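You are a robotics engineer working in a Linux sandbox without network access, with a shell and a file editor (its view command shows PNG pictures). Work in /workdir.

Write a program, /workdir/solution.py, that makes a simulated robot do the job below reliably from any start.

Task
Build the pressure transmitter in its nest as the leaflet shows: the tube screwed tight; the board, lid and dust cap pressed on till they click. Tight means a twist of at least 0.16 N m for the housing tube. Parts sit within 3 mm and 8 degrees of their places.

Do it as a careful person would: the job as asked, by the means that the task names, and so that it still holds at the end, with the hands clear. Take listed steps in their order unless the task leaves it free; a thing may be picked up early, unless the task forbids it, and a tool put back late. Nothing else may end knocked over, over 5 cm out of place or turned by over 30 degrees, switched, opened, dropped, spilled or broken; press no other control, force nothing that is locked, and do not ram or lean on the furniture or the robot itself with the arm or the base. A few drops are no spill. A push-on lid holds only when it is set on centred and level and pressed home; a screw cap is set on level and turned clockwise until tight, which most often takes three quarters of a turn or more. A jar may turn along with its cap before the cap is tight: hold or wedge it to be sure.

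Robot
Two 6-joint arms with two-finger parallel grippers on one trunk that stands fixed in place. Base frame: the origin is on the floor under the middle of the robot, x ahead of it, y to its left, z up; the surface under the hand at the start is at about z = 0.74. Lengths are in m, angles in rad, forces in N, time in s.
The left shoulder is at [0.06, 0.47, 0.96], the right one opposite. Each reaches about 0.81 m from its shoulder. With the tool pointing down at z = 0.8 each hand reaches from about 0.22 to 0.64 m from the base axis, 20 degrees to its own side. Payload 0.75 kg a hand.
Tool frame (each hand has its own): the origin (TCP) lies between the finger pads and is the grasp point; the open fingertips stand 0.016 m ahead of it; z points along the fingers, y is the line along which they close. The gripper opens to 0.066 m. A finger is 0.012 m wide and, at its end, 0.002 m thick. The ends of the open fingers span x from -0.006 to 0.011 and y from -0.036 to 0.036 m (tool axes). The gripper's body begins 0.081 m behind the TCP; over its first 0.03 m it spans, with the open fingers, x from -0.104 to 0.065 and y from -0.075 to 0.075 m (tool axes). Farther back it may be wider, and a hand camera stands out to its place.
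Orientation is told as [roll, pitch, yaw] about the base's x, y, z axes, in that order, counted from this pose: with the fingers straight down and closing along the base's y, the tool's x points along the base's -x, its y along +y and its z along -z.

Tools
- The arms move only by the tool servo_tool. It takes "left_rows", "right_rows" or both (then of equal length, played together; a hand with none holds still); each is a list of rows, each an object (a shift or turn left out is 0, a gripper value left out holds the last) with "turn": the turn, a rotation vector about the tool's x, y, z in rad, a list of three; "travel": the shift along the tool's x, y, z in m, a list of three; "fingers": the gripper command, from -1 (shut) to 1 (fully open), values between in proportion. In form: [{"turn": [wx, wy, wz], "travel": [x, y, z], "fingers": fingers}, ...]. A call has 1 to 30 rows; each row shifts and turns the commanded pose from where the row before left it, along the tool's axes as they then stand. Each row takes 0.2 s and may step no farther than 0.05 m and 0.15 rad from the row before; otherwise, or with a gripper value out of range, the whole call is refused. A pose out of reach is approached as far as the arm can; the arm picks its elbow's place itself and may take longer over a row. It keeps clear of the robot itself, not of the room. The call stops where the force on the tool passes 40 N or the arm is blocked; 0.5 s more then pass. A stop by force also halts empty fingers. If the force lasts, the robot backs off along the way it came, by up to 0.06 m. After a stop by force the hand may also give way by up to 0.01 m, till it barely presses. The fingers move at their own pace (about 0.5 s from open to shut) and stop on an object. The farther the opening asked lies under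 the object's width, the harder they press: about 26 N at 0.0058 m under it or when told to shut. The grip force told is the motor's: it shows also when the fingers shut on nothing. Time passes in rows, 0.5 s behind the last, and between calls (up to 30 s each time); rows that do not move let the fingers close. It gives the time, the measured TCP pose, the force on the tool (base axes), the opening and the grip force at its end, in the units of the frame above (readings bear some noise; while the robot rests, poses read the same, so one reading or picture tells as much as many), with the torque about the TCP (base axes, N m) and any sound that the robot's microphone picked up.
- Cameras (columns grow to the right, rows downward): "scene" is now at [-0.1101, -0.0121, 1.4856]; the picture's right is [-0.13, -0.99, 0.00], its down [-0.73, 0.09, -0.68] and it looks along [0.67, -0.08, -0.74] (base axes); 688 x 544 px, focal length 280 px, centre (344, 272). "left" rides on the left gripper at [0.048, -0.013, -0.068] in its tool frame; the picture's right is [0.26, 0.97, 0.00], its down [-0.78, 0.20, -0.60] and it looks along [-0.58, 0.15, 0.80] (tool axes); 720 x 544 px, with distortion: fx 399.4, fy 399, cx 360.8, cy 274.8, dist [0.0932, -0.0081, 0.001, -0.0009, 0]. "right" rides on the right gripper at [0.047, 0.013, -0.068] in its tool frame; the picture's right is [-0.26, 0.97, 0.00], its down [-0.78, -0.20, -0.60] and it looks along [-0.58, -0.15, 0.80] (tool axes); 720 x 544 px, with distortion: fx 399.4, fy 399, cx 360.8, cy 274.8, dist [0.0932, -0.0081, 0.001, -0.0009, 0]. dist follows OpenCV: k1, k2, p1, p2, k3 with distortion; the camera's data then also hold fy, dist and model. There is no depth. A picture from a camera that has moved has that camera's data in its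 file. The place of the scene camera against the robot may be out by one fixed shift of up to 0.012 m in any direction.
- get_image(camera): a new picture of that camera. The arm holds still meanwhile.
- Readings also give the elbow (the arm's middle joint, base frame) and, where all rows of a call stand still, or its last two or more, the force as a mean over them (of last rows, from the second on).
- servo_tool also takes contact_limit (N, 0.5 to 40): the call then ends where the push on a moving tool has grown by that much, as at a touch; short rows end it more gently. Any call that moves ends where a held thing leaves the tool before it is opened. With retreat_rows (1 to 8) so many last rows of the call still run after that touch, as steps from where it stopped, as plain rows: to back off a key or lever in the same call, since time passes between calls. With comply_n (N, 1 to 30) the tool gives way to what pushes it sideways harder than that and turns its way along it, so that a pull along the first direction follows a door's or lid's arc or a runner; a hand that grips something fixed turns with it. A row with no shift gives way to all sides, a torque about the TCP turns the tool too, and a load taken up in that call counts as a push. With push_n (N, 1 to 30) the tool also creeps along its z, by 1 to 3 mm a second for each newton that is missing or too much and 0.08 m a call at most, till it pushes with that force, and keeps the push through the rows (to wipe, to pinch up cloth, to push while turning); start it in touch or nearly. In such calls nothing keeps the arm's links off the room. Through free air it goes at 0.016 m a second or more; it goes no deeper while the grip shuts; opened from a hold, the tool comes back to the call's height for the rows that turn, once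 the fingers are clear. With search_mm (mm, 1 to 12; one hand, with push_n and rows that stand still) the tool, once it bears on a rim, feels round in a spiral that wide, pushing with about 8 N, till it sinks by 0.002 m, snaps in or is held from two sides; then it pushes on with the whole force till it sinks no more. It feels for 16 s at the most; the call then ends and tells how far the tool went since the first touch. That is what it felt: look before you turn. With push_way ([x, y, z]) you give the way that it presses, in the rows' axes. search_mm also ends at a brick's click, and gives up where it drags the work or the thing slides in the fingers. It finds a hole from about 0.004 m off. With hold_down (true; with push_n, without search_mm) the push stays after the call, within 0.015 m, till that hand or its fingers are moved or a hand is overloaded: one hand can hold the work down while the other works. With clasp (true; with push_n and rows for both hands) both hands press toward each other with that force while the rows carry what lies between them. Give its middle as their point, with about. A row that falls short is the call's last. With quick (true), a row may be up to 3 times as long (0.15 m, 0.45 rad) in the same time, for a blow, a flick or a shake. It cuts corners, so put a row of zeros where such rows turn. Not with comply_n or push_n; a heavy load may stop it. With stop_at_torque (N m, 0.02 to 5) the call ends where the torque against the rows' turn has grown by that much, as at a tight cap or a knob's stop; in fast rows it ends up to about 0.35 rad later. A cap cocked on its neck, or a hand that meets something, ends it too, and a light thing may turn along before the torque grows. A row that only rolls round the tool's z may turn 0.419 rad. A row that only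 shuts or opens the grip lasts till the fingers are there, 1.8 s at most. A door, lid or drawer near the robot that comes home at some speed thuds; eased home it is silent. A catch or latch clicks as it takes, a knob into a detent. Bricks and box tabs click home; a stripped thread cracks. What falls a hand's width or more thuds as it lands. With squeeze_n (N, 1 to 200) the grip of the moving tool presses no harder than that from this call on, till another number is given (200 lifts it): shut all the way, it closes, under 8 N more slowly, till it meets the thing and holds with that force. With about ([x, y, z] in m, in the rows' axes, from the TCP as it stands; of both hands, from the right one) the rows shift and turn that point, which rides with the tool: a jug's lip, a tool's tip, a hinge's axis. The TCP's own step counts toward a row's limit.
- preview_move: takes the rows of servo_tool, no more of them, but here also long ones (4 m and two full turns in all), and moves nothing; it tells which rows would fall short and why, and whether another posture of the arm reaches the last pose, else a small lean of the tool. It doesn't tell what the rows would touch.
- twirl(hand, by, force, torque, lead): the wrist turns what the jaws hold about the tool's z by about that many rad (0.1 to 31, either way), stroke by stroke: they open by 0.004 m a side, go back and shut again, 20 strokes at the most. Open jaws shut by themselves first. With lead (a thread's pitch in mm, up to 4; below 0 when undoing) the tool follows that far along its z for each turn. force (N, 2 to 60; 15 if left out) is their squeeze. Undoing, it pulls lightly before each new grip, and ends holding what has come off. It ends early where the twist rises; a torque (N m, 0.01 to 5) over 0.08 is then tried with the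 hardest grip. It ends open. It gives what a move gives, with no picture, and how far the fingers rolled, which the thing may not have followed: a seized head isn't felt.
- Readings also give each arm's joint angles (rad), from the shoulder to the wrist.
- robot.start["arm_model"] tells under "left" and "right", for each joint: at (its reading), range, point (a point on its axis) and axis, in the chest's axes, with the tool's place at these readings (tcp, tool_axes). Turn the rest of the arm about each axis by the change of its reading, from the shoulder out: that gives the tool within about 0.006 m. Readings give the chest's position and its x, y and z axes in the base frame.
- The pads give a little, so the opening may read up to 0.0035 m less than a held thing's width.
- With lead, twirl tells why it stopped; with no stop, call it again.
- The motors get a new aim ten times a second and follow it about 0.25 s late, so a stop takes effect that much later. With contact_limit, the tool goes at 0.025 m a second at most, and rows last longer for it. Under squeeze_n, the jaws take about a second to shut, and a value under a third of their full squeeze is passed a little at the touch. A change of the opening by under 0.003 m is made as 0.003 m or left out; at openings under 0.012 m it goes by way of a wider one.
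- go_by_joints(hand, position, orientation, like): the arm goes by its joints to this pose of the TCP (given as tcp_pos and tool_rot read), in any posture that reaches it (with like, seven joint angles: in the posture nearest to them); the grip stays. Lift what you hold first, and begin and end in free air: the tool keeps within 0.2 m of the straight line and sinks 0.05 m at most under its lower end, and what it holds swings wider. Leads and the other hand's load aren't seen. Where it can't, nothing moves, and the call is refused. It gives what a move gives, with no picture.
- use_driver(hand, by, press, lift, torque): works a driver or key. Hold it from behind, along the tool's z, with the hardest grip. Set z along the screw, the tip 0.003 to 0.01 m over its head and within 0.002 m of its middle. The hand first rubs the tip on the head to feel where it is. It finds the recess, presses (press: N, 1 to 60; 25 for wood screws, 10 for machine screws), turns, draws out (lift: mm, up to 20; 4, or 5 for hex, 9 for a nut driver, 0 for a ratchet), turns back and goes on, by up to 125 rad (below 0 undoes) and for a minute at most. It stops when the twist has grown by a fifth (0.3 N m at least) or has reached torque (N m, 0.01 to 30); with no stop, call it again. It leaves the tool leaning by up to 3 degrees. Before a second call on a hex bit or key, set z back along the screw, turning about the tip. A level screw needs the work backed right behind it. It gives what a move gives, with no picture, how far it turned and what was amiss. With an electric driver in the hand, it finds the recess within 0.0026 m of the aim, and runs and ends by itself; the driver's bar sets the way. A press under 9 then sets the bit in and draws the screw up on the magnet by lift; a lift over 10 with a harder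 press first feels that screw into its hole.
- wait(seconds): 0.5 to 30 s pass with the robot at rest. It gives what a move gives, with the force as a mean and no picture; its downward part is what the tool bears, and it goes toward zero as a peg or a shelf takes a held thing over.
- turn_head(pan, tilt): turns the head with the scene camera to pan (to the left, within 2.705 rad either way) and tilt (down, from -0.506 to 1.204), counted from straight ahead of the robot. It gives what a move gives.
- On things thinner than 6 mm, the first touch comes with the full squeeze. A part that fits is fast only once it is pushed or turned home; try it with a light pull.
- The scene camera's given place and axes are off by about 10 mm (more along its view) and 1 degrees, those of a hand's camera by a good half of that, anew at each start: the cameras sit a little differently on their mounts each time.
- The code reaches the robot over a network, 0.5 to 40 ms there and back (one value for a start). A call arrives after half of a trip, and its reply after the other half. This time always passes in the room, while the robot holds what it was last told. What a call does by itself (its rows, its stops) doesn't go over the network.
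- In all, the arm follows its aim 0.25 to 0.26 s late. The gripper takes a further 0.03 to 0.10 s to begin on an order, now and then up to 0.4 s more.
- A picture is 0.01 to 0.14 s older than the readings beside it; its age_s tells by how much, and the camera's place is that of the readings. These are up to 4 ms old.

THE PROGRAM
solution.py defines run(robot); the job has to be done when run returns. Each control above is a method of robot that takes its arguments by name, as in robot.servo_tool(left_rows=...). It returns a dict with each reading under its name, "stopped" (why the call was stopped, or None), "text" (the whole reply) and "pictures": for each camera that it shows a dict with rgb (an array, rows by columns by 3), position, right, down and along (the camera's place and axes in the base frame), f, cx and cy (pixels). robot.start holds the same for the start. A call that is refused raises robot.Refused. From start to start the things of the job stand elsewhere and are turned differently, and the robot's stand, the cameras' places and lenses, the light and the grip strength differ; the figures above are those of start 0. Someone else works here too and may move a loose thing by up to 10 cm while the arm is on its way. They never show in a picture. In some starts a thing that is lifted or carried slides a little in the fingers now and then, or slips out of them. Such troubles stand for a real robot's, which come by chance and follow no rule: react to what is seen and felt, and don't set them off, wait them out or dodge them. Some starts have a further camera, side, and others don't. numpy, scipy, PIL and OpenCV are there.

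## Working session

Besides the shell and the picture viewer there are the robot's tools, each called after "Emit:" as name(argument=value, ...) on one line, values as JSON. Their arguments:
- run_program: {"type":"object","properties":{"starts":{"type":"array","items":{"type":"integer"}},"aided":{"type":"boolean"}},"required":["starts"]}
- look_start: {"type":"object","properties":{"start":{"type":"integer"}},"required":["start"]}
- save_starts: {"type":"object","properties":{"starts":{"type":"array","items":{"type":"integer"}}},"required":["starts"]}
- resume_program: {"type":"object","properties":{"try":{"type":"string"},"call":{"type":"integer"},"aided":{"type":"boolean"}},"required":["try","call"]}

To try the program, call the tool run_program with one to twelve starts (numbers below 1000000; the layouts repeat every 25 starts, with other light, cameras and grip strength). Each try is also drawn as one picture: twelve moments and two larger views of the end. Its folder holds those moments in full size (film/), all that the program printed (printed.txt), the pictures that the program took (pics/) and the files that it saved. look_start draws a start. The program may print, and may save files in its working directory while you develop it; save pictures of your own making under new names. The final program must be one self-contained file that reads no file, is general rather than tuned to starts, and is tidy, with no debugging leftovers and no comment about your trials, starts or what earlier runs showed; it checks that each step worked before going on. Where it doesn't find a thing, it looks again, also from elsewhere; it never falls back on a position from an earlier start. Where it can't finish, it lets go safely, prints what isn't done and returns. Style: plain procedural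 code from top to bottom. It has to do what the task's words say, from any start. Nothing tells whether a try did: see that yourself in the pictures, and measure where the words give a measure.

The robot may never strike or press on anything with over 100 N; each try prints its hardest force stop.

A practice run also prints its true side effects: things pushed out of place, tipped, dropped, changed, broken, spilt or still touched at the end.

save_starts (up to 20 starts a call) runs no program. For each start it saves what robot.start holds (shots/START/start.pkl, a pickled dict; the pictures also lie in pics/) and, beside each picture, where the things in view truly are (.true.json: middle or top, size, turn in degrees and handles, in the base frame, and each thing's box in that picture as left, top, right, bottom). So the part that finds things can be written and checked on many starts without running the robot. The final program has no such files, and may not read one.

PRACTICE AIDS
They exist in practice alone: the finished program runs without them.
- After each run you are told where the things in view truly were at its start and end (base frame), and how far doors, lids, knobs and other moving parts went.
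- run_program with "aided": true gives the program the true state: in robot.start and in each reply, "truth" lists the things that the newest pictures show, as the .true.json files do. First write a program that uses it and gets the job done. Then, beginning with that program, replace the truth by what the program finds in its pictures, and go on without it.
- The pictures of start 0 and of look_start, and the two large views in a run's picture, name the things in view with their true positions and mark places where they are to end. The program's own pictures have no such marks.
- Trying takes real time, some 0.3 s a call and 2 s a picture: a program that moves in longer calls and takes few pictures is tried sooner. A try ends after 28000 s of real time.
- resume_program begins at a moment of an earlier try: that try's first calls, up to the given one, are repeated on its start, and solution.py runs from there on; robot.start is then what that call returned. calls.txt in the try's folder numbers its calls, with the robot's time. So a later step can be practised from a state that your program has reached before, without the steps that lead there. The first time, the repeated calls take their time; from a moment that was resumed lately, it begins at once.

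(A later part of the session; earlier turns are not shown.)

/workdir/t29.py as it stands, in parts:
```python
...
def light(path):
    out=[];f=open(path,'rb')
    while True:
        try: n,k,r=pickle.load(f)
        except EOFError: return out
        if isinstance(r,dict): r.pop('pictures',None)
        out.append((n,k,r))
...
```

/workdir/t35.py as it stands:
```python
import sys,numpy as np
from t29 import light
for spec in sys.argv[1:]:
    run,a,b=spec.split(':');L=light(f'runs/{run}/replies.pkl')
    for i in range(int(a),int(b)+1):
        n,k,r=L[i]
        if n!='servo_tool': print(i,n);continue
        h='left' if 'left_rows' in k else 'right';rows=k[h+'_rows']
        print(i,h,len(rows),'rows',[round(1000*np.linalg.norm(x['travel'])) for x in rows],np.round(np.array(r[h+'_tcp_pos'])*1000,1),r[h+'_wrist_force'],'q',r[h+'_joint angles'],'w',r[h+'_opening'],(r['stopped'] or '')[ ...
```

Emit:
run_program(starts=[62,65,60,70,80,81,21,22,85,86,87,88], aided=true)

```text
start 62: the program ran to its end; ended at 1083 s after 760 calls; force stops 0; side effects: none; picture: runs/053_start62/film.png
truly, at the start (base frame, m): pressure port middle [0.417, 0.297, 0.766], turned -45.0 degrees; sealing gasket middle [0.317, 0.133, 0.772], turned -64.0 degrees; measuring cell middle [0.483, 0.113, 0.747], turned 26.0 degrees; board carrier middle [0.421, -0.19, 0.752], turned -162.0 degrees; circuit board middle [0.332, 0.101, 0.781], turned -64.0 degrees; housing tube middle [0.666, -0.276, 0.761], turned 104.0 degrees; connector lid middle [0.58, -0.286, 0.754], turned -162.0 degrees; dust cap middle [0.42, -0.354, 0.748], turned 93.0 degrees; parts holder middle [0.312, 0.142, 0.757], turned -64.0 degrees; transmitter leaflet middle [0.707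, 0.034, 0.873], turned -106.0 degrees
truly, at the end (base frame, m): pressure port middle [0.45, -0.05, 0.777], turned 149.0 degrees; housing tube middle [0.45, -0.05, 0.825], turned -172.0 degrees; connector lid middle [0.45, -0.05, 0.873], turned -128.0 degrees; dust cap middle [0.45, -0.05, 0.883], turned 141.0 degrees; parts holder middle [0.312, 0.141, 0.757], turned -64.0 degrees
The transmitter is built.

start 65: the program ran to its end; ended at 1091 s after 746 calls; force stops 0; side effects: none; picture: runs/053_start65/film.png
truly, at the start (base frame, m): pressure port middle [0.489, 0.321, 0.766], turned 135.0 degrees; sealing gasket middle [0.366, 0.199, 0.772], turned -88.0 degrees; measuring cell middle [0.518, 0.108, 0.747], turned -119.0 degrees; board carrier middle [0.516, -0.117, 0.752], turned 88.0 degrees; circuit board middle [0.367, 0.164, 0.781], turned -88.0 degrees; housing tube middle [0.411, -0.29, 0.761], turned 136.0 degrees; connector lid middle [0.494, 0.183, 0.754], turned 149.0 degrees; dust cap middle [0.432, -0.18, 0.748], turned -2.0 degrees; parts holder middle [0.365, 0.209, 0.757], turned -88.0 degrees; transmitter leaflet middle [0.747, -0.052, 0.873], turned -84.0 degrees
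truly, at the end (base frame, m): pressure port middle [0.45, 0.0, 0.777], turned 88.0 degrees; housing tube middle [0.45, 0.0, 0.825], turned 177.0 degrees; connector lid middle [0.45, 0.0, 0.873], turned 150.0 degrees; dust cap middle [0.45, 0.0, 0.883], turned -1.0 degrees; parts holder middle [0.366, 0.209, 0.757], turned -88.0 degrees
The transmitter is built.

start 60: the program ran to its end; ended at 1077 s after 728 calls; force stops 0; side effects: none; picture: runs/053_start60/film.png
truly, at the start (base frame, m): pressure port middle [0.56, 0.168, 0.766], turned -15.0 degrees; sealing gasket middle [0.471, 0.292, 0.772], turned -66.0 degrees; measuring cell middle [0.376, 0.083, 0.747], turned -26.0 degrees; board carrier middle [0.586, 0.069, 0.752], turned 56.0 degrees; circuit board middle [0.486, 0.26, 0.781], turned -66.0 degrees; housing tube middle [0.587, -0.164, 0.761], turned -130.0 degrees; connector lid middle [0.361, 0.144, 0.754], turned -175.0 degrees; dust cap middle [0.355, -0.178, 0.748], turned -100.0 degrees; parts holder middle [0.467, 0.301, 0.757], turned -66.0 degrees
truly, at the end (base frame, m): pressure port middle [0.5, 0.1, 0.777], turned -31.0 degrees; housing tube middle [0.5, 0.1, 0.825], turned -136.0 degrees; connector lid middle [0.5, 0.1, 0.873], turned -174.0 degrees; dust cap middle [0.5, 0.1, 0.883], turned -98.0 degrees; parts holder middle [0.467, 0.301, 0.757], turned -65.0 degrees
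The transmitter is built.

start 70: the program ran to its end; ended at 1193 s after 830 calls; force stops 0; side effects: none; picture: runs/053_start70/film.png
truly, at the start (base frame, m): pressure port middle [0.485, 0.198, 0.76], turned 79.0 degrees; sealing gasket middle [0.575, 0.212, 0.772], turned -63.0 degrees; measuring cell middle [0.556, -0.085, 0.747], turned 99.0 degrees; board carrier middle [0.492, 0.098, 0.752], turned 154.0 degrees; circuit board middle [0.59, 0.18, 0.781], turned -63.0 degrees; housing tube middle [0.39, -0.008, 0.761], turned -146.0 degrees; connector lid middle [0.485, -0.12, 0.754], turned -60.0 degrees; dust cap middle [0.465, -0.178, 0.748], turned -88.0 degrees; parts holder middle [0.57, 0.221, 0.757], turned -63.0 degrees
truly, at the end (base frame, m): pressure port middle [0.5, 0.0, 0.777], turned -91.0 degrees; housing tube middle [0.5, 0.0, 0.825], turned 179.0 degrees; connector lid middle [0.5, 0.0, 0.873], turned -90.0 degrees; dust cap middle [0.5, 0.0, 0.883], turned -94.0 degrees; parts holder middle [0.57, 0.22, 0.757], turned -63.0 degrees
The transmitter is built.

start 80: the program ran to its end; ended at 996 s after 681 calls; force stops 0; side effects: none; picture: runs/053_start80/film.png
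truly, at the start (base frame, m): pressure port middle [0.561, 0.115, 0.766], turned 52.0 degrees; sealing gasket middle [0.362, 0.168, 0.772], turned -100.0 degrees; measuring cell middle [0.506, 0.235, 0.747], turned -155.0 degrees; board carrier middle [0.522, 0.305, 0.752], turned 88.0 degrees; circuit board middle [0.356, 0.133, 0.781], turned -100.0 degrees; housing tube middle [0.43, -0.073, 0.761], turned -108.0 degrees; connector lid middle [0.542, -0.104, 0.754], turned -63.0 degrees; dust cap middle [0.523, -0.25, 0.748], turned -11.0 degrees; parts holder middle [0.364, 0.178, 0.757], turned -100.0 degrees; transmitter leaflet middle [0.757, 0.095, 0.873], turned -96.0 degrees
truly, at the end (base frame, m): pressure port middle [0.45, 0.05, 0.777], turned 28.0 degrees; housing tube middle [0.45, 0.05, 0.825], turned -166.0 degrees; connector lid middle [0.45, 0.05, 0.873], turned -49.0 degrees; dust cap middle [0.45, 0.05, 0.883], turned 21.0 degrees; parts holder middle [0.365, 0.177, 0.757], turned -99.0 degrees
The transmitter is built.

start 81: the program ran to its end; ended at 1084 s after 746 calls; force stops 0; side effects: none; picture: runs/053_start81/film.png
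truly, at the start (base frame, m): pressure port middle [0.465, 0.131, 0.766], turned -159.0 degrees; sealing gasket middle [0.492, 0.24, 0.772], turned -73.0 degrees; measuring cell middle [0.589, 0.248, 0.747], turned 109.0 degrees; board carrier middle [0.558, 0.123, 0.752], turned -140.0 degrees; circuit board middle [0.502, 0.207, 0.781], turned -73.0 degrees; housing tube middle [0.436, -0.182, 0.761], turned -147.0 degrees; connector lid middle [0.55, -0.008, 0.754], turned -133.0 degrees; dust cap middle [0.299, 0.032, 0.748], turned -71.0 degrees; parts holder middle [0.489, 0.25, 0.757], turned -73.0 degrees
truly, at the end (base frame, m): pressure port middle [0.45, 0.05, 0.777], turned 149.0 degrees; housing tube middle [0.45, 0.05, 0.825], turned -175.0 degrees; connector lid middle [0.45, 0.05, 0.873], turned -127.0 degrees; dust cap middle [0.45, 0.05, 0.883], turned -58.0 degrees; parts holder middle [0.49, 0.249, 0.757], turned -72.0 degrees
The transmitter is built.

start 21: the program ran to its end; ended at 710 s after 463 calls; force stops 0; side effects: tx tube is still touched; picture: runs/053_start21/film.png
truly, at the start (base frame, m): pressure port middle [0.321, 0.218, 0.766], turned -114.0 degrees; sealing gasket middle [0.517, 0.221, 0.772], turned -57.0 degrees; measuring cell middle [0.571, -0.019, 0.747], turned 156.0 degrees; board carrier middle [0.518, 0.082, 0.752], turned 136.0 degrees; circuit board middle [0.536, 0.191, 0.781], turned -57.0 degrees; housing tube middle [0.489, -0.079, 0.761], turned -8.0 degrees; connector lid middle [0.32, -0.253, 0.754], turned -174.0 degrees; dust cap middle [0.446, -0.285, 0.748], turned 28.0 degrees; parts holder middle [0.511, 0.229, 0.757], turned -57.0 degrees
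truly, at the end (base frame, m): pressure port middle [0.45, -0.001, 0.777], turned -150.0 degrees; board carrier middle [0.45, 0.0, 0.819], turned 93.0 degrees; circuit board middle [0.45, 0.0, 0.836], turned -87.0 degrees; housing tube middle [0.201, -0.188, 0.76], turned -165.0 degrees; connector lid middle [0.32, -0.253, 0.754], turned -174.0 degrees; dust cap middle [0.446, -0.285, 0.748], turned 28.0 degrees; parts holder middle [0.511, 0.229, 0.757], turned -57.0 degrees
Stopped: no grip was found on the tube.
Not done: tube, lid, cap.

start 22: the program ran to its end; ended at 1179 s after 829 calls; force stops 0; side effects: none; picture: runs/053_start22/film.png
truly, at the start (base frame, m): pressure port middle [0.577, 0.298, 0.766], turned 153.0 degrees; sealing gasket middle [0.553, 0.161, 0.772], turned -68.0 degrees; measuring cell middle [0.39, -0.04, 0.747], turned -137.0 degrees; board carrier middle [0.29, 0.142, 0.752], turned 20.0 degrees; circuit board middle [0.566, 0.129, 0.781], turned -68.0 degrees; housing tube middle [0.633, -0.33, 0.761], turned 26.0 degrees; connector lid middle [0.452, -0.22, 0.754], turned -133.0 degrees; dust cap middle [0.59, 0.059, 0.748], turned 54.0 degrees; parts holder middle [0.55, 0.171, 0.757], turned -68.0 degrees
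truly, at the end (base frame, m): pressure port middle [0.5, 0.0, 0.777], turned -152.0 degrees; housing tube middle [0.5, 0.0, 0.825], turned 168.0 degrees; connector lid middle [0.5, 0.0, 0.873], turned -103.0 degrees; dust cap middle [0.5, 0.0, 0.883], turned 60.0 degrees
The transmitter is built.

start 85: the program ran to its end; ended at 1125 s after 780 calls; force stops 0; side effects: none; picture: runs/053_start85/film.png
truly, at the start (base frame, m): pressure port middle [0.56, 0.168, 0.766], turned -15.0 degrees; sealing gasket middle [0.471, 0.292, 0.772], turned -66.0 degrees; measuring cell middle [0.376, 0.083, 0.747], turned -26.0 degrees; board carrier middle [0.586, 0.069, 0.752], turned 56.0 degrees; circuit board middle [0.486, 0.26, 0.781], turned -66.0 degrees; housing tube middle [0.587, -0.164, 0.761], turned -130.0 degrees; connector lid middle [0.361, 0.144, 0.754], turned -175.0 degrees; dust cap middle [0.355, -0.178, 0.748], turned -100.0 degrees; parts holder middle [0.467, 0.301, 0.757], turned -66.0 degrees
truly, at the end (base frame, m): pressure port middle [0.5, 0.1, 0.777], turned -32.0 degrees; housing tube middle [0.5, 0.1, 0.825], turned -130.0 degrees; connector lid middle [0.5, 0.1, 0.873], turned -174.0 degrees; dust cap middle [0.5, 0.1, 0.883], turned -103.0 degrees; parts holder middle [0.469, 0.301, 0.757], turned -64.0 degrees
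The transmitter is built.

start 86: the program ran to its end; ended at 967 s after 649 calls; force stops 0; side effects: none; picture: runs/053_start86/film.png
truly, at the start (base frame, m): pressure port middle [0.565, 0.261, 0.766], turned 16.0 degrees; sealing gasket middle [0.351, 0.114, 0.772], turned -72.0 degrees; measuring cell middle [0.442, 0.204, 0.747], turned 30.0 degrees; board carrier middle [0.529, 0.104, 0.752], turned 68.0 degrees; circuit board middle [0.362, 0.081, 0.781], turned -72.0 degrees; housing tube middle [0.368, -0.139, 0.761], turned 114.0 degrees; connector lid middle [0.39, -0.034, 0.754], turned -28.0 degrees; dust cap middle [0.578, -0.101, 0.748], turned 148.0 degrees; parts holder middle [0.348, 0.124, 0.757], turned -72.0 degrees; transmitter leaflet middle [0.733, 0.124, 0.873], turned -86.0 degrees
truly, at the end (base frame, m): pressure port middle [0.45, 0.05, 0.777], turned 28.0 degrees; housing tube middle [0.45, 0.05, 0.825], turned -162.0 degrees; connector lid middle [0.45, 0.05, 0.873], turned -56.0 degrees; dust cap middle [0.45, 0.05, 0.883], turned 154.0 degrees; parts holder middle [0.348, 0.124, 0.757], turned -72.0 degrees
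The transmitter is built.

start 87: the program ran to its end; ended at 1035 s after 706 calls; force stops 0; side effects: none; picture: runs/053_start87/film.png
truly, at the start (base frame, m): pressure port middle [0.417, 0.297, 0.766], turned -45.0 degrees; sealing gasket middle [0.317, 0.133, 0.772], turned -64.0 degrees; measuring cell middle [0.483, 0.113, 0.747], turned 26.0 degrees; board carrier middle [0.421, -0.19, 0.752], turned -162.0 degrees; circuit board middle [0.332, 0.101, 0.781], turned -64.0 degrees; housing tube middle [0.666, -0.276, 0.761], turned 104.0 degrees; connector lid middle [0.58, -0.286, 0.754], turned -162.0 degrees; dust cap middle [0.42, -0.354, 0.748], turned 93.0 degrees; parts holder middle [0.312, 0.142, 0.757], turned -64.0 degrees; transmitter leaflet middle [0.707, 0.034, 0.873], turned -106.0 degrees
truly, at the end (base frame, m): pressure port middle [0.45, -0.05, 0.777], turned 149.0 degrees; housing tube middle [0.45, -0.05, 0.825], turned -170.0 degrees; connector lid middle [0.45, -0.05, 0.873], turned -132.0 degrees; dust cap middle [0.45, -0.05, 0.883], turned 150.0 degrees; parts holder middle [0.313, 0.142, 0.757], turned -63.0 degrees
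The transmitter is built.

start 88: the program ran to its end; ended at 1023 s after 707 calls; force stops 0; side effects: none; picture: runs/053_start88/film.png
truly, at the start (base frame, m): pressure port middle [0.463, -0.098, 0.766], turned 123.0 degrees; sealing gasket middle [0.512, 0.23, 0.772], turned -113.0 degrees; measuring cell middle [0.543, 0.109, 0.747], turned -2.0 degrees; board carrier middle [0.422, 0.131, 0.752], turned 180.0 degrees; circuit board middle [0.498, 0.198, 0.781], turned -113.0 degrees; housing tube middle [0.372, -0.063, 0.761], turned 108.0 degrees; connector lid middle [0.588, -0.16, 0.754], turned 118.0 degrees; dust cap middle [0.592, -0.021, 0.748], turned -72.0 degrees; parts holder middle [0.516, 0.24, 0.757], turned -113.0 degrees
truly, at the end (base frame, m): pressure port middle [0.45, 0.0, 0.777], turned 149.0 degrees; housing tube middle [0.45, 0.0, 0.825], turned -178.0 degrees; connector lid middle [0.45, 0.0, 0.873], turned 131.0 degrees; dust cap middle [0.45, 0.0, 0.883], turned -64.0 degrees; parts holder middle [0.516, 0.24, 0.757], turned -113.0 degrees
The transmitter is built.
```

```bash
cd /workdir && awk '/checkpoint board/{f=1} f' runs/053_start21/log.txt | cut -c1-220 | head -90; grep -n "plan " runs/053_start21/log.txt | cut -c1-200
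```

```text
== checkpoint board after call 375
380 plan   tube cost 14.78 right relay True q [ 0.76  1.05  0.84 -0.08  1.2   0.93] [ 0.74  0.63  1.68 -0.09  0.76  0.8 ] w40 skew 0.00
383 resight   tube True [486.6  -77.35 760.66] lean 91 TRUE [489 -79 761] yaw -8.0 tilt 91
385 resight   tube True [486.83 -77.31 760.51] lean 91 TRUE [489 -79 761] yaw -8.0 tilt 91
387 inch right True [ 0.7 -0.2  0.5 -3.6 -3.3  0.9] z793.3 push 0 F[-10.6, -9.3, 1.5] w50.8
388 inch right True [-0.  -0.1 -1.1 -2.8 -1.5  1.1] z795.0 push 0 F[-7.5, -6.0, -1.3] w50.8
389 bear right True (0,) z[493.87 -78.21 795.06] F[0.5, 0.8, -0.3] twist -0.01 w50.8
389 settle right True 3 calls [-0.  -0.1 -1.2 -2.6 -1.1  0.9]
391 inch right True [  1.6   3.4  -0.5  11.2 -11.  -27. ] z749.0 push 0 F[-19.7, -19.1, 10.1] w48.8
392 inch right True [  1.6   3.4  -0.5  11.8 -11.8 -26.8] z749.0 push 0 F[-4.5, -5.6, 4.6] w48.8
393 inch right True [  1.6   3.4  -0.5  11.8 -11.8 -26.8] z749.0 push 0 F[-5.4, -5.9, 4.6] w48.8
394 inch right True [  1.5   3.2  -0.4  10.8 -10.7 -27.1] z748.9 push 0 F[0.3, -0.4, 6.4] w48.5
395 inch right True [  1.5   3.2  -0.4  10.7 -10.6 -27.1] z748.9 push 0 F[-2.1, -3.9, 7.7] w48.5
396 inch right True [  1.5   3.2  -0.4  10.8 -10.5 -27.4] z748.9 push 0 F[-2.7, -4.5, 6.4] w48.8
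397 inch right True [  1.5   3.3  -0.4  10.8 -10.7 -27. ] z748.9 push 0 F[-0.1, -1.1, 5.9] w48.8
398 inch right True [  1.6   3.3  -0.5  10.7 -10.4 -25.8] z749.0 push 0 F[-8.6, -9.6, 5.4] w48.8
399 inch right True [  1.4   2.9  -0.4   9.4  -9.1 -26. ] z748.9 push 0 F[-1.0, -3.2, 7.7] w48.2
400 inch right True [  1.5   2.9  -0.4   9.5  -9.2 -26. ] z748.9 push 0 F[-1.6, -4.6, 8.4] w48.2
401 inch right True [  1.5   3.   -0.4   9.4  -9.1 -26.1] z748.9 push 0 F[-5.6, -8.3, 7.4] w48.2
402 inch right True [  1.5   3.1  -0.4   9.5  -9.2 -26. ] z748.9 push 0 F[-4.8, -7.3, 6.6] w48.2
403 inch right True [  1.5   3.1  -0.4   9.5  -9.2 -26. ] z748.9 push 0 F[-6.2, -7.5, 7.6] w48.5
404 inch right True [  1.5   3.1  -0.4   9.5  -9.2 -26. ] z748.9 push 0 F[-6.0, -7.2, 6.1] w48.5
405 inch right True [  1.5   3.1  -0.4   9.5  -9.2 -26. ] z748.9 push 0 F[-3.9, -5.1, 6.5] w48.5
406 inch right True [  1.5   3.1  -0.5   9.4  -9.1 -26. ] z748.9 push 0 F[-4.3, -5.6, 6.8] w48.5
407 inch right True [  1.6   3.   -0.4   9.1  -8.9 -26.1] z748.9 push 0 F[-11.9, -13.7, 5.5] w48.5
408 inch right True [  1.4   2.7  -0.1   9.8  -7.8 -26.1] z748.6 push 0 F[-25.1, -25.4, 14.3] w47.9
409 inch right True [  1.5   2.8  -0.2  11.1  -7.4 -26.7] z748.7 push 0 F[-0.3, -2.2, 10.2] w47.9
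410 inch right True [  1.4   2.9  -0.2  11.3  -7.5 -26.6] z748.7 push 0 F[-3.7, -4.7, 7.5] w47.9
410 settle right True 20 calls [  1.4   2.9  -0.2  11.3  -7.5 -26.6]
411 set_fingers right True -> 38.0 29.7N
412 pick right  
413 play right RAISED Lost() w0.0
413 travel right RAISED Lost() w0.0
413 set_down right RAISED Lost() w0.0
415 empty right  
419 examine   tube False TRUE [ 201 -188  760] yaw -164.0 tilt 91
434 examine   tube False TRUE [ 201 -188  760] yaw -165.0 tilt 91
438 examine   tube False TRUE [ 201 -188  760] yaw -165.0 tilt 91
444 examine   tube False TRUE [ 201 -188  760] yaw -165.0 tilt 91
450 examine   tube False TRUE [ 201 -188  760] yaw -165.0 tilt 91
456 examine   tube True [ 692.59 -480.6   760.44] lean 91 TRUE [ 201 -188  760] yaw -165.0 tilt 91
456 find   tube True [ 692.59 -480.6   760.44] lean 91 TRUE [ 201 -188  760] yaw -165.0 tilt 91
456 fasten  False tube
461 examine   tube True [ 691.75 -486.02  760.15] lean 91 TRUE [ 201 -188  760] yaw -165.0 tilt 91
461 plan  RAISED Stuck('no grip was found on the tube') 
END ['port', 'gasket', 'cell', 'carrier', 'board'] 463 calls 861 s; clock 709.9
19:66 plan   port cost 1.96 left relay False q [-0.82  0.32  2.22  0.2   0.42 -0.58] [-0.87  0.97  0.91 -0.04  1.06  0.19] w41 skew 0.00
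69:125 plan   gasket cost 2.71 left relay False q [-0.51  0.63  1.64  0.03  0.57 -0.07] [-0.89  0.87  1.05  0.05  0.9  -0.14] w22 skew 0.00
112:177 plan   cell cost 10.34 right relay False q [0.67 1.12 0.81 0.28 0.74 2.6 ] [ 1.04  0.88  1.09 -0.55  0.96 -1.84] w26 skew 0.00
164:239 plan   carrier cost 1.42 left relay False q [-0.76  0.92  1.16  0.21  0.8  -0.64] [-0.87  0.84  1.07 -0.05  0.92  0.16] w32 skew 0.00
170:249 plan   carrier cost 3.83 left relay False q [-0.74  1.09  0.83  0.13  0.82 -0.3 ] [-0.82  0.79  1.19 -0.25  0.8   0.59] w32 skew 0.00
217:305 plan   board cost 2.46 left relay False q [-0.47  0.69  1.45 -0.22  0.74  0.66] [-0.81  0.86  0.92 -0.23  1.13  0.79] w2 skew 0.00
283:380 plan   tube cost 14.78 right relay True q [ 0.76  1.05  0.84 -0.08  1.2   0.93] [ 0.74  0.63  1.68 -0.09  0.76  0.8 ] w40 skew 0.00
326:461 plan  RAISED Stuck('no grip was found on the tube') 
```

View /workdir/runs/053_start21/film.png

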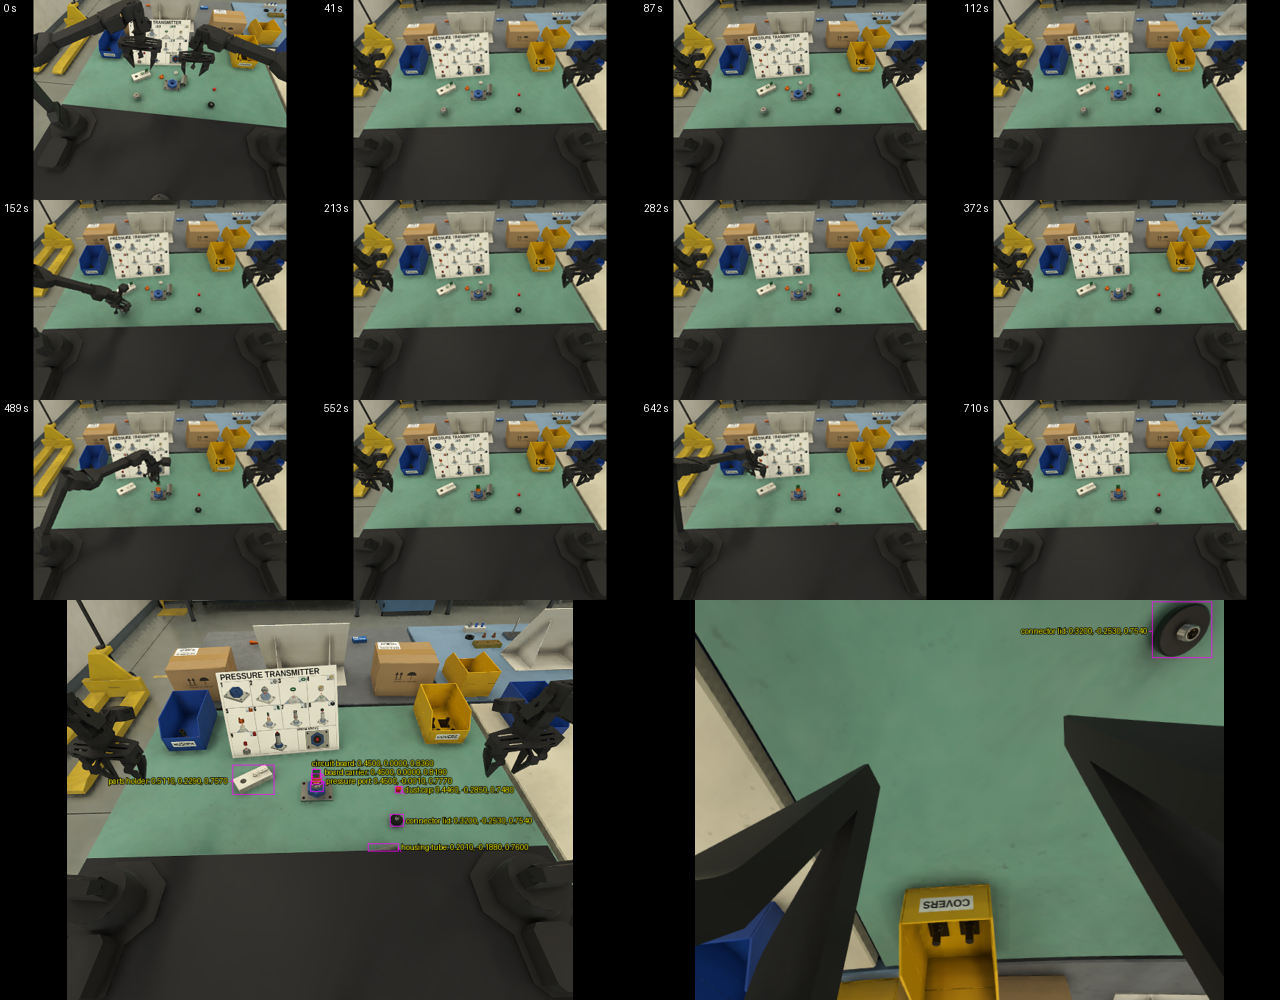

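```bash
cd /workdir && python3 t35.py 053_start21:388:416 | cut -c1-260; python3 - <<'EOF'
from t29 import light
L=light('runs/053_start21/replies.pkl')
print(L[413][2]['text'][:1500])
EOF
cat src/60_find.py
```

```text
388 right 2 rows [7, 0] [497.9 -80.  809.3] [-7.5, -6.0, -1.3] q [0.75, 0.983, 0.0, 0.819, -0.068, 1.283, 0.922] w 0.0508  
389 right 3 rows [2, 0, 0] [497.9 -80.  809.4] [0.5, 0.8, -0.3] q [0.75, 0.983, 0.0, 0.819, -0.068, 1.283, 0.922] w 0.0508  
390 right 10 rows [7, 7, 7, 6, 6, 6, 6, 6, 6, 0] [495.4 -83.9 763.3] [-10.7, -9.5, 9.9] q [0.75, 1.045, 0.0, 0.853, -0.077, 1.203, 0.927] w 0.0498  
391 right 2 rows [8, 0] [496.3 -83.3 763.3] [-19.7, -19.1, 10.1] q [0.749, 1.049, 0.0, 0.845, -0.072, 1.204, 0.899] w 0.0488  
392 right 2 rows [8, 0] [496.3 -83.3 763.3] [-4.5, -5.6, 4.6] q [0.749, 1.051, 0.0, 0.843, -0.072, 1.206, 0.899] w 0.0488  
393 right 2 rows [0, 0] [496.3 -83.3 763.3] [-5.4, -5.9, 4.6] q [0.749, 1.051, 0.0, 0.843, -0.072, 1.206, 0.899] w 0.0488  
394 right 2 rows [0, 0] [496.4 -83.1 763.2] [0.3, -0.4, 6.4] q [0.749, 1.051, 0.0, 0.845, -0.072, 1.204, 0.899] w 0.0485  
395 right 2 rows [0, 0] [496.4 -83.1 763.2] [-2.1, -3.9, 7.7] q [0.749, 1.049, 0.0, 0.845, -0.072, 1.204, 0.899] w 0.0485  
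396 right 2 rows [0, 0] [496.4 -83.1 763.2] [-2.7, -4.5, 6.4] q [0.749, 1.049, 0.0, 0.845, -0.072, 1.204, 0.899] w 0.0488  
397 right 2 rows [0, 0] [496.4 -83.2 763.2] [-0.1, -1.1, 5.9] q [0.749, 1.049, 0.0, 0.845, -0.072, 1.204, 0.899] w 0.0488  
398 right 2 rows [0, 0] [496.3 -83.2 763.3] [-8.6, -9.6, 5.4] q [0.749, 1.049, 0.0, 0.846, -0.072, 1.203, 0.901] w 0.0488  
399 right 2 rows [1, 0] [496.5 -82.9 763.2] [-1.0, -3.2, 7.7] q [0.749, 1.049, 0.0, 0.846, -0.072, 1.201, 0.901] w 0.0482  
400 right 2 rows [0, 0] [496.4 -82.9 763.2] [-1.6, -4.6, 8.4] q [0.749, 1.049, 0.0, 0.846, -0.072, 1.201, 0.901] w 0.0482  
401 right 2 rows [0, 0] [496.4 -82.9 763.2] [-5.6, -8.3, 7.4] q [0.749, 1.049, 0.0, 0.848, -0.072, 1.201, 0.901] w 0.0482  
402 right 2 rows [0, 0] [496.4 -83.  763.2] [-4.8, -7.3, 6.6] q [0.749, 1.049, 0.0, 0.848, -0.072, 1.201, 0.901] w 0.0482  
403 right 2 rows [0, 0] [496.4 -83.  763.2] [-6.2, -7.5, 7.6] q [0.749, 1.049, 0.0, 0.848, -0.072, 1.201, 0.901] w 0.0485  
404 right 2 rows [0, 0] [496.4 -83.  763.2] [-6.0, -7.2, 6.1] q [0.749, 1.049, 0.0, 0.848, -0.072, 1.201, 0.901] w 0.0485  
405 right 2 rows [0, 0] [496.4 -83.  763.2] [-3.9, -5.1, 6.5] q [0.749, 1.049, 0.0, 0.848, -0.072, 1.201, 0.901] w 0.0485  
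406 right 2 rows [0, 0] [496.4 -83.  763.2] [-4.3, -5.6, 6.8] q [0.749, 1.047, 0.0, 0.848, -0.072, 1.201, 0.901] w 0.0485  
407 right 2 rows [0, 0] [496.3 -83.  763.2] [-11.9, -13.7, 5.5] q [0.749, 1.047, 0.0, 0.848, -0.072, 1.199, 0.901] w 0.0485  
408 right 2 rows [8, 0] [496.4 -82.7 762.9] [-25.1, -25.4, 14.3] q [0.749, 1.049, 0.0, 0.846, -0.073, 1.199, 0.902] w 0.0479  
409 right 2 rows [7, 0] [496.4 -82.7 763. ] [-0.3, -2.2, 10.2] q [0.749, 1.049, 0.0, 0.846, -0.075, 1.201, 0.902] w 0.0479  
410 right 2 rows [4, 0] [496.4 -82.8 763. ] [-3.7, -4.7, 7.5] q [0.749, 1.049, 0.0, 0.846, -0.075, 1.201, 0.902] w 0.0479  
411 right 1 rows [0] [501.3 -78.8 763.2] [6.3, 5.4, 1.0] q [0.747, 1.049, 0.0, 0.848, -0.072, 1.169, 0.935] w 0.038  
412 right 11 rows [5, 5, 5, 5, 5, 5, 5, 5, 5, 5, 0] [501.1 -75.5 794.4] [5.6, 5.3, -7.9] q [0.75, 1.009, 0.0, 0.82, -0.065, 1.234, 0.927] w 0.038  
413 right 12 rows [27, 25, 15, 18, 21, 24, 27, 29, 20, 20, 25, 0] [ 461.4 -122.1  849.6] [1.2, 1.4, 0.2] q [0.735, 0.663, 0.0, 1.29, -0.065, 1.084, 0.838] w 0.0 stopped in row 6 (right hand): the held thing left 
414 right 1 rows [0] [ 461.4 -122.1  849.6] [1.1, 1.4, 0.0] q [0.735, 0.663, 0.0, 1.29, -0.065, 1.084, 0.838] w 0.0109  
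415 right 12 rows [7, 7, 7, 7, 7, 7, 7, 7, 7, 7, 7, 0] [ 463.8 -117.8  910.9] [1.9, 2.4, -5.0] q [0.738, 0.593, 0.0, 1.203, -0.059, 1.215, 0.829] w 0.0109  
416 right 1 rows [0] [ 463.7 -117.4  911.4] [2.4, 2.2, -3.2] q [0.738, 0.592, 0.0, 1.201, -0.058, 1.216, 0.822] w 0.066  
clock: 594.1
left_tcp_pos: [0.3094, 0.4509, 1.0018]
left_tool_rot: [0.045, -0.043, -0.162]
left_wrist_force: [1.1, -0.1, -0.3]
left_torque: [-0.05, -0.01, -0.02]
left_opening: 0.066
left_gripper_force: 0.0
left_joint angles: [0.11, -0.37, 0.0, 2.142, -0.044, 1.325, -0.042]
left_elbow: [0.0069, 0.4758, 1.2611]
right_tcp_pos: [0.4614, -0.1221, 0.8496]
right_tool_rot: [0.039, -0.115, -0.078]
right_wrist_force: [1.2, 1.4, 0.2]
right_torque: [-0.13, 0.08, 0.01]
right_opening: 0.0
right_gripper_force: 22.0
right_joint angles: [0.735, 0.663, 0.0, 1.29, -0.065, 1.084, 0.838]
right_elbow: [0.2319, -0.315, 1.16]
right joints allow a turn about the tool's z of: [2.094, -3.84]
chest position: [0.0001, -0.0002, 0.96]
chest axes: [[1.0, 0.0, 0.0], [0.0, 1.0, 0.0], [0.0, 0.0, 1.0]]
head pan, tilt: [0.0, 0.951]
stopped in row 6 (right hand): the held thing left the tool; the commanded pose is now the measured one

# ---------------------------------------------------------------- finding the loose things

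LOOSE = ("holder", "carrier", "cap", "lid", "cell", "tube", "port")
ON_HOLDER = {"gasket": shift(10 * MM, 0, 30 * MM), "board": shift(45 * MM, 0, 22.2 * MM)}
# The distance, slant and swivel from which a hand looks at a thing.
VIEWPOINTS = ((0.09, 0, 0), (0.09, -10, 40), (0.09, 10, -40))


def things_but(*names):
    return [(name, pose) for name, pose in state.things.items() if name not in names]


def on_bench(name):
    return apply(state.things[name], SHAPES[name].corners)[:, 2].min() < BENCH + 5 * MM


def at_rest(name, pose, slide, swivel):
    """The unknown pose of a resting thing. It may slide and swivel, and roll about its axis if it leans."""
    axes = frame(turn([0, 0, np.arctan2(pose[1, 2], pose[0, 2])]), middle_of(name, pose))
    rolls, turns = leaning(pose) and name in PERIOD, leaning(pose) or name in PERIOD
    return unknown(name, pose, (slide, slide, 1, swivel if rolls else 0.6, 0.6, swivel if turns else 0.01), axes)


def ring_line(view, pose, height):
    """How clearly a line runs round the tube at a height; where that is hidden, the value of plain steel."""
    angles, eye = np.arange(0, 360, 4) * DEG, view.pose[:3, 3]
    outward = np.c_[np.cos(angles), np.sin(angles), 0 * angles]
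    ring = apply(pose, 20.4 * MM * outward + height * UP)
    seen = ((outward @ pose[:3, :3].T) * (eye - ring)).sum(1) > 0.3 * np.linalg.norm(eye - ring, axis=1)
    for name, place in [("finger", finger) for finger in view.fingers] + things_but("tube"):
        seen &= ~hidden(name, place, eye, ring, 3 * MM)
    seen &= in_picture(view, pixels_of(view, ring))
    if seen.sum() < 8:
        return 0.007
    pixels = pixels_of(view, ring[seen, None] + np.arange(-4, 4.1, 0.4)[:, None] * MM * pose[:3, 2])
    light = np.log(cv2.remap(view.image, pixels.astype(np.float32), None, cv2.INTER_LINEAR).mean(2) + 10)
    return np.abs(light[:, 3:-3] - (light[:, :-6] + light[:, 6:]) / 2).mean(0).max()


def is_real(view, body):
    """Whether enough of a fitted body shows. The tube mirrors the mat, but has to show its collar at the right end."""
    if body.count < 25 or height_at(state.furniture, middle_of(body.name, body.pose)) > 0.12:
        return False
    if body.name == "tube":
        return body.support > 0.42 and ring_line(view, body.pose, 11.7 * MM) > 2 * ring_line(view, body.pose, 68.3 * MM)
    return body.support > 0.55


def recognise(view, name, place, reach=0.045):
    """The fitted body of a thing that rests near a place, or None.

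    Streaks of light on the tube look like its edges, so it is also tried to both sides of where it seems to be.
    """
    spotted = spot(view, name, place, np.array([reach, reach]), (1 + (name == "holder")) * MM, RESTS[name])
    guesses, bodies, others = [], [], things_but(name)
    for score, pose in [pair for pair in spotted if pair[0] > max(0.1, spotted[0][0] - 0.45)]:
        rolls = (-20, 0, 20) if name == "port" and lean_of(pose) > 2 else (0,)
        guesses += [(score, *aligned(view, name, pose @ spin(roll * DEG), (0,), 32, others)) for roll in rolls]
    for score, _, pose in sorted(guesses, key=lambda guess: -guess[1] - 0.1 * guess[0])[:12]:
        turns = (-8, -4, 0, 4, 8) if name in PERIOD or leaning(pose) else (0,)
        pose = aligned(view, name, pose, turns, 12, others)[1]
        for aside in range(-18, 19, 3) if name == "tube" and score > spotted[0][0] - 0.1 else (0,):
            body = at_rest(name, shift(*np.cross(pose[:3, 2], UP) * aside * MM) @ pose, 6, 8)
            fit([view], [body], (5, 4, 3, 2, 2), others)
            if is_real(view, body):
                bodies.append((body.support + 0.2 * score + 0.12 * np.log(body.count), body))
    return max(bodies, key=lambda pair: pair[0], default=(0, None))[1]


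def in_sight(hand, name, pose):
    """A test of tool poses: whether the camera would see a thing past the others."""
    points = apply(pose, SHAPES[name].corners[::5])

    def sees(tool):
        eye, others = (tool @ state.mount[hand])[:3, 3], things_but(name, *ON_HOLDER)
        return np.any([hidden(other, place, eye, points) for other, place in others], 0).mean() < 0.15
    return sees


def nearer_hand(point):
    return min(HANDS, key=lambda hand: np.linalg.norm(point - SHOULDER[hand]) + 9 * (hand in state.held))


def examine(name, rough, wish=VIEWPOINTS[0]):
    """Looks closely at the place where a thing seems to be. If it is there, notes its pose and returns the view."""
    point = middle_of(name, rough)
    hand = nearer_hand(point)
    park(OTHER[hand])
    if not (go_to_see(hand, point, *wish, floor=CLUTTER, sees=in_sight(hand, name, rough))
            or go_to_see(hand, point, *wish, floor=CLUTTER)):
        return None
    view = look(hand)
    riders = [n for n in ON_HOLDER if name == "holder" and n in state.on_holder]
    for rider in riders:
        state.things.pop(rider, None)
    body = recognise(view, name, point)
    if body:
        state.things[name] = body.pose
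    for rider in riders if name in state.things else ():
        state.things[rider] = state.things[name] @ ON_HOLDER[rider]
    return body and view


def candidates(view, name):
    """The places at which the scene camera may be seeing a thing, the likeliest first."""
    found = []
    for score, pose in spot_in_scene(view, name, RESTS[name]):
        if score > 0.2 and all(np.linalg.norm(middle_of(name, pose) - middle_of(name, p)) > 0.04 for p in found):
            found.append(pose)
    return found[:3]


def scan(name, point, wish):
    """Looks over the patch round a point with a hand's camera, and examines what seems to be the thing."""
    hand = nearer_hand(point)
    park(OTHER[hand])
    if not go_to_see(hand, point, 0.2, -10, wish[2], floor=CLUTTER):
        return None
    score, pose = spot(look(hand), name, point, np.array([0.14, 0.14]), 2 * MM, RESTS[name])[0]
    return examine(name, pose, wish) if score > 0.3 else None


def find(name, last=None):
    """Searches for a thing: where the scene camera points, round its last place, then over the bench patch by patch."""
    last = state.things.pop(name, last)
    park(*HANDS)
    places = candidates(survey(), name)
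    for wish in VIEWPOINTS:
        for pose in places:
            if view := examine(name, pose, wish):
                return view
        if last is not None and (view := scan(name, middle_of(name, last) * [1, 1, 0] + BENCH * UP, wish)):
            return view
    for x, y in itertools.product((0.55, 0.33), (0.0, 0.2, -0.2, 0.4, -0.4, 0.6, -0.6)):
        if view := scan(name, np.array([x, y, BENCH]), VIEWPOINTS[0]):
            return view
    raise Stuck(f"the {name} was not found")


def take_stock():
    view = survey()
    for name in LOOSE:
        for pose in candidates(view, name)[:1]:
            state.things[name] = pose
    for name in sorted(LOOSE, key=lambda n: (n != "holder", -middle_of(n)[1] if n in state.things else 9)):
        if name not in state.things or not examine(name, state.things[name]):
            find(name)


def check_bench():
    """Makes sure by the scene camera that the loose things are still where they were, and follows any that is not."""
    park(*HANDS)
    view = survey()
    for name in [name for name in LOOSE if name not in state.built]:
        lean = min(RESTS[name], key=lambda rest: abs(rest * DEG - lean_of(state.things[name])))
        score = spot(view, name, middle_of(name), np.array([0.018, 0.018]), 3 * MM, [lean])[0][0]
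        if score < 0.3 and on_bench(name) and not examine(name, state.things[name]):
            find(name)
```

```bash
cd /workdir && cat src/45_colour.py; ls runs/053_start21/fits | tail -40; cat pic.py
```

```text
# ---------------------------------------------------------------- spotting things by their colour

COLOUR = {"nest": "blue or steel", "holder": "white or green", "tube": "steel", "port": "steel", "lid": "black",
          "cell": "white", "carrier": "orange", "cap": "red", "gasket": "green", "board": "green"}
# The turn about its axis after which a thing looks the same (0 for a round one), in degrees.
PERIOD = {"nest": 180, "holder": 360, "port": 60, "carrier": 180, "board": 180}
# The leans at which a thing can rest on the bench, in degrees, the likeliest first.
RESTS = {"nest": [0], "holder": [0], "port": [0, 61, 90, 110, 143], "gasket": [0], "cell": [0, 90, 180],
         "carrier": [0, 130], "board": [90], "tube": [90.6], "lid": [0, 61, 138], "cap": [0, 92, 180]}


def colour_masks(view):
    """Where each colour is seen. Colours are judged against the green mat, which takes the light's tint out."""
    image = view.image + 4
    greenish = (image[..., 1] > 1.15 * image[..., 0]) & (image[..., 1] > 1.05 * image[..., 2]) & (image[..., 1] > 50)
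    logs = np.log(image / (np.median(image[greenish], 0) if greenish.any() else 128))
    red, blue, light = logs[..., 0] - logs[..., 1], logs[..., 2] - logs[..., 1], logs.mean(2)
    grey = (red > 0.16) & (red < 0.7) & (blue < 0.4)
    masks = {"mat": (np.abs(red) < 0.16) & (np.abs(blue) < 0.16) & (light > -0.9) & (light < 0.4),
             "steel": grey * np.where(light > -1.1, 1, 0.5), "black": (light < -0.9) & (red < 0.8) & (red > -0.1),
             "white": grey * np.clip((light + 0.3) / 0.5, 0, 1), "blue": (blue > 0.4) & (red < 0.2),
             "orange": (red > 0.7) & (blue < -0.3 * red), "red": (red > 0.8) & (blue >= -0.3 * red),
             "green": (red < 0.1) & (blue < -0.14) & (light < -0.2)}
    return {name: mask.astype(np.float32) for name, mask in masks.items()}


def resting(name, lean, yaw, place):
    """The pose of a thing that lies on the bench with its middle over a place."""
    pose = spin(yaw) @ frame(turn([lean * DEG, 0, 0] if name in ("board", "carrier") else [0, lean * DEG, 0]))
    lowest = apply(pose, SHAPES[name].corners)[:, 2].min()
    return shift(*(place[:2] - apply(pose, SHAPES[name].middle)[:2]), BENCH - lowest) @ pose


def middle_of(name, pose=None):
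    return apply(state.things[name] if pose is None else pose, SHAPES[name].middle)


def leaning(pose):
    return abs(pose[2, 2]) < 0.95


def shadow(view, name, pose, corner, cell, size, height):
    """What a thing covers of a level plane, as the camera sees it."""
    eye, mask = view.pose[:3, 3], np.zeros(size, np.uint8)
    for solid in SHAPES[name].solids:
        rays = apply(pose, solid) - eye
        cells = (eye[:2] + rays[:, :2] * (height - eye[2]) / np.minimum(rays[:, 2:], -5 * MM) - corner) / cell
        cv2.fillConvexPoly(mask, cv2.convexHull(np.rint(cells[:, ::-1] * 8).astype(np.int32)), 1, shift=3)
    return mask


def from_above(view, images, corner, cell, size, height):
    """Lays pictures out on a level plane."""
    grid = np.moveaxis(np.indices(size), 0, -1) * cell + corner
    pixels = pixels_of(view, np.dstack([grid, np.full(size, height)])).astype(np.float32)
    return [cv2.remap(image, pixels, None, cv2.INTER_LINEAR) for image in images]


def spot(view, name, centre, reach, cell, leans, peaks=1):
    """Scores each way that a thing can rest at each place around a centre, by its colour and the mat around it.

    Returns (score, pose) pairs, the best first.
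    """
    if not hasattr(view, "masks"):
        view.masks = colour_masks(view)
    height, rim = BENCH + 0.012, 1.8 * SHAPES[name].radius + 10 * MM
    size, corner = tuple((2 * (np.array(reach) + rim) / cell).astype(int)), centre[:2] - reach - rim
    own = np.max([view.masks[colour] for colour in COLOUR[name].split(" or ")], 0)
    own, mat, seen = from_above(view, [own, view.masks["mat"], getattr(view, "bench", np.ones_like(own))],
                                corner, cell, size, height)
    for other, pose in things_but(name) + [("finger", finger) for finger in view.fingers]:
        seen *= 1 - cv2.dilate(shadow(view, other, pose, corner, cell, size, height), disc_of(2 * cell, cell))
    found, side = [], int(2 * rim / cell)
    for lean in leans:
        period = PERIOD.get(name, 0) if lean % 180 == 0 else 360
        for yaw in np.arange(0, period or 1, 15) * DEG:
            pose = resting(name, lean, yaw, centre)
            inside = shadow(view, name, pose, centre[:2] - rim, cell, (side, side), height)
            around = cv2.dilate(inside, disc_of(5 * MM + 2 * cell, cell)) - cv2.dilate(inside, disc_of(cell, cell))
            within, beside = (lambda image, t=t: cv2.matchTemplate(image, t / np.float32(t.sum()), cv2.TM_CCORR)
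                              for t in (inside, around))
            scores = (within(own * seen) / np.maximum(within(seen), 0.7)
                      - 0.5 * beside((own + 1 - mat) * seen) / np.maximum(beside(seen), 0.7))
            for _ in range(peaks):
                peak = np.unravel_index(scores.argmax(), scores.shape)
                found.append((scores[peak], shift(*(np.array(peak) * cell - reach)) @ pose))
                cv2.circle(scores, (int(peak[1]), int(peak[0])), int(0.03 / cell), -9, -1)
    return sorted(found, key=lambda pair: -pair[0])


def survey():
    """A picture of the scene camera. Its bench mask leaves out the robot and what stands around the mat."""
    view = view_of(state.robot.get_image(camera="scene")["pictures"]["scene"])
    view.pose = shift(*state.scene_shift) @ view.pose
    view.masks = colour_masks(view)
    scale = view.focal[0] / 0.95
    other = cv2.medianBlur((view.masks["mat"] == 0).astype(np.uint8), 5)
    labels = cv2.connectedComponents(cv2.morphologyEx(other, cv2.MORPH_OPEN, disc_of(0.04 * scale, 1)))[1]
    large = np.bincount(labels.ravel()) > (0.25 * scale) ** 2
    view.bench = 1 - cv2.dilate(((labels > 0) & large[labels]).astype(np.float32), disc_of(0.006 * scale, 1))
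    return view


def map_furniture(view):
    """All that hides the far part of the mat counts as standing there; from its foot it rises like the leaflet."""
    free = from_above(view, [view.bench], MAP_CORNER, CELL, MAP_SIZE, BENCH)[0] > 0.5
    free[:int(0.55 / CELL)] = True
    depth = cv2.distanceTransform((~free).astype(np.uint8), cv2.DIST_L2, 5) * CELL
    state.furniture = np.where(free, 0, np.minimum(0.08 + 2.7 * depth, 0.28)).astype(np.float32)
    state.furniture[:int(PLATE_FRONT / CELL)] = PLATE_HEIGHT


def spot_in_scene(view, name, leans):
    """Spots a thing anywhere on the mat. The mat's side edges are easily mistaken for one, and come last."""
    found = spot(view, name, np.array([0.47, 0, 0]), np.array([0.29, 0.63]), 3 * MM, leans, 3)
    return sorted(found, key=lambda pair: max(abs(pair[1][1, 3]) - 0.45, 0) - pair[0])


def aimed(hand, point, distance, slant, swivel, roll):
    """The tool pose from which a hand's camera has a point in its middle, this far beyond the fingers."""
    tool = slanted(bearing(hand, point) + swivel * DEG, slant * DEG) @ spin(roll * DEG)
    tool[:3, 3] = point - tool[:3, :3] @ apply(state.mount[hand], [0, 0, 0.084 + distance])
    return tool


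def go_to_see(hand, point, distance, slant, swivel=0, roll=0, floor=0.0, sees=None):
    """Goes to the safe viewpoint that is nearest to the wished one (and that passes a test, if one is given)."""
    changes = sorted(itertools.product((0, 0.025, 0.05, 0.09, 0.14), (0, -10, 10, -20, 20, 30),
                                       (0, -15, 15, -30, 30, -50, 50)),
                     key=lambda c: c[0] / 0.025 + abs(c[1]) / 9 + abs(c[2]) / 16)
    poses = np.array([aimed(hand, point, distance + d, slant + s, swivel + w, roll) for d, s, w in changes])
    heights = height_map(beside=OTHER[hand], floor=floor)
    if opening(hand) < OPEN - 3 * MM:
        set_fingers(hand, OPEN)
    safe = reachable(hand, poses) & (headroom(heights, poses, moving_points(hand), 15 * MM) > 12 * MM)
    for pose in itertools.islice(filter(sees or (lambda _: True), poses[safe]), 3):
        if travel(hand, pose):
            return True
    return False
0461_939_tube.jpg
0461_940_tube.jpg
0461_941_tube.jpg
0461_942_tube.jpg
0461_943_tube.jpg
0461_944_tube.jpg
0461_945_tube.jpg
0461_946_tube.jpg
0461_947_tube.jpg
0461_948_tube.jpg
0461_949_tube.jpg
0461_950_tube.jpg
0461_951_tube.jpg
0461_952_tube.jpg
0461_953_tube.jpg
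0461_954_tube.jpg
0461_955_tube.jpg
0461_956_tube.jpg
0461_957_tube.jpg
0461_958_tube.jpg
0461_959_tube.jpg
0461_960_tube.jpg
0461_961_tube.jpg
0461_962_tube.jpg
0461_963_tube.jpg
0461_964_tube.jpg
0461_965_tube.jpg
0461_966_tube.jpg
0461_967_tube.jpg
0461_968_tube.jpg
0461_969_tube.jpg
0461_970_tube.jpg
0461_971_tube.jpg
0461_972_tube.jpg
0461_973_tube.jpg
0461_974_tube.jpg
0461_975_tube.jpg
0461_976_tube.jpg
0461_977_tube.jpg
0461_978_tube.jpg
"""pic.py cols size scale run:call[:x:y]... -> v/a.png (hand pictures turned by 180 degrees)"""
import sys,cv2,numpy as np,pickle
def fetch(run,call):
    f=open(f'/workdir/runs/{run}/replies.pkl','rb')
    for i in range(call+1): n,k,r=pickle.load(f)
    return k['camera'],r['pictures'][k['camera']],r
if __name__=='__main__':
    cols,w,s=int(sys.argv[1]),int(sys.argv[2]),float(sys.argv[3]);ims=[]
    for a in sys.argv[4:]:
        a=a.split(':');cam,p,_=fetch(a[0],int(a[1]));im=p['rgb'][...,::-1]
        if cam!='scene': im=im[::-1,::-1]
        x,y=(int(a[2]),int(a[3])) if len(a)>2 else (360,270)
        if w:
            im=cv2.copyMakeBorder(np.ascontiguousarray(im),300,300,300,300,cv2.BORDER_CONSTANT)[300+y-w//2:300+y+w//2,300+x-w//2:300+x+w//2]
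        else: im=cv2.copyMakeBorder(np.ascontiguousarray(im),0,0,0,720-im.shape[1],cv2.BORDER_CONSTANT)
        im=cv2.resize(im,None,fx=s,fy=s,interpolation=cv2.INTER_CUBIC)
        cv2.putText(im,':'.join(a[:2]),(5,18),0,0.6,(0,255,255),2);ims.append(im)
    while len(ims)%cols: ims.append(ims[0]*0)
    cv2.imwrite('v/a.png',np.vstack([np.hstack(ims[i:i+cols]) for i in range(0,len(ims),cols)]))
```

```bash
cd /workdir && python3 - <<'EOF'
from t29 import light
L=light('runs/053_start21/replies.pkl')
print([(i,L[i][1]['camera']) for i in range(414,len(L)) if L[i][0]=='get_image'])
EOF
```

```text
[(419, 'right'), (422, 'scene'), (424, 'right'), (426, 'right'), (428, 'right'), (432, 'left'), (434, 'left'), (436, 'left'), (438, 'left'), (442, 'right'), (444, 'right'), (448, 'left'), (450, 'left'), (454, 'right'), (456, 'right'), (459, 'scene'), (461, 'right')]
```

```bash
cd /workdir && python3 pic.py 3 0 0.62 053_start21:419 053_start21:422 053_start21:424 053_start21:426 053_start21:428 053_start21:442 053_start21:444 053_start21:454 053_start21:456
```

```text
(no output)
```

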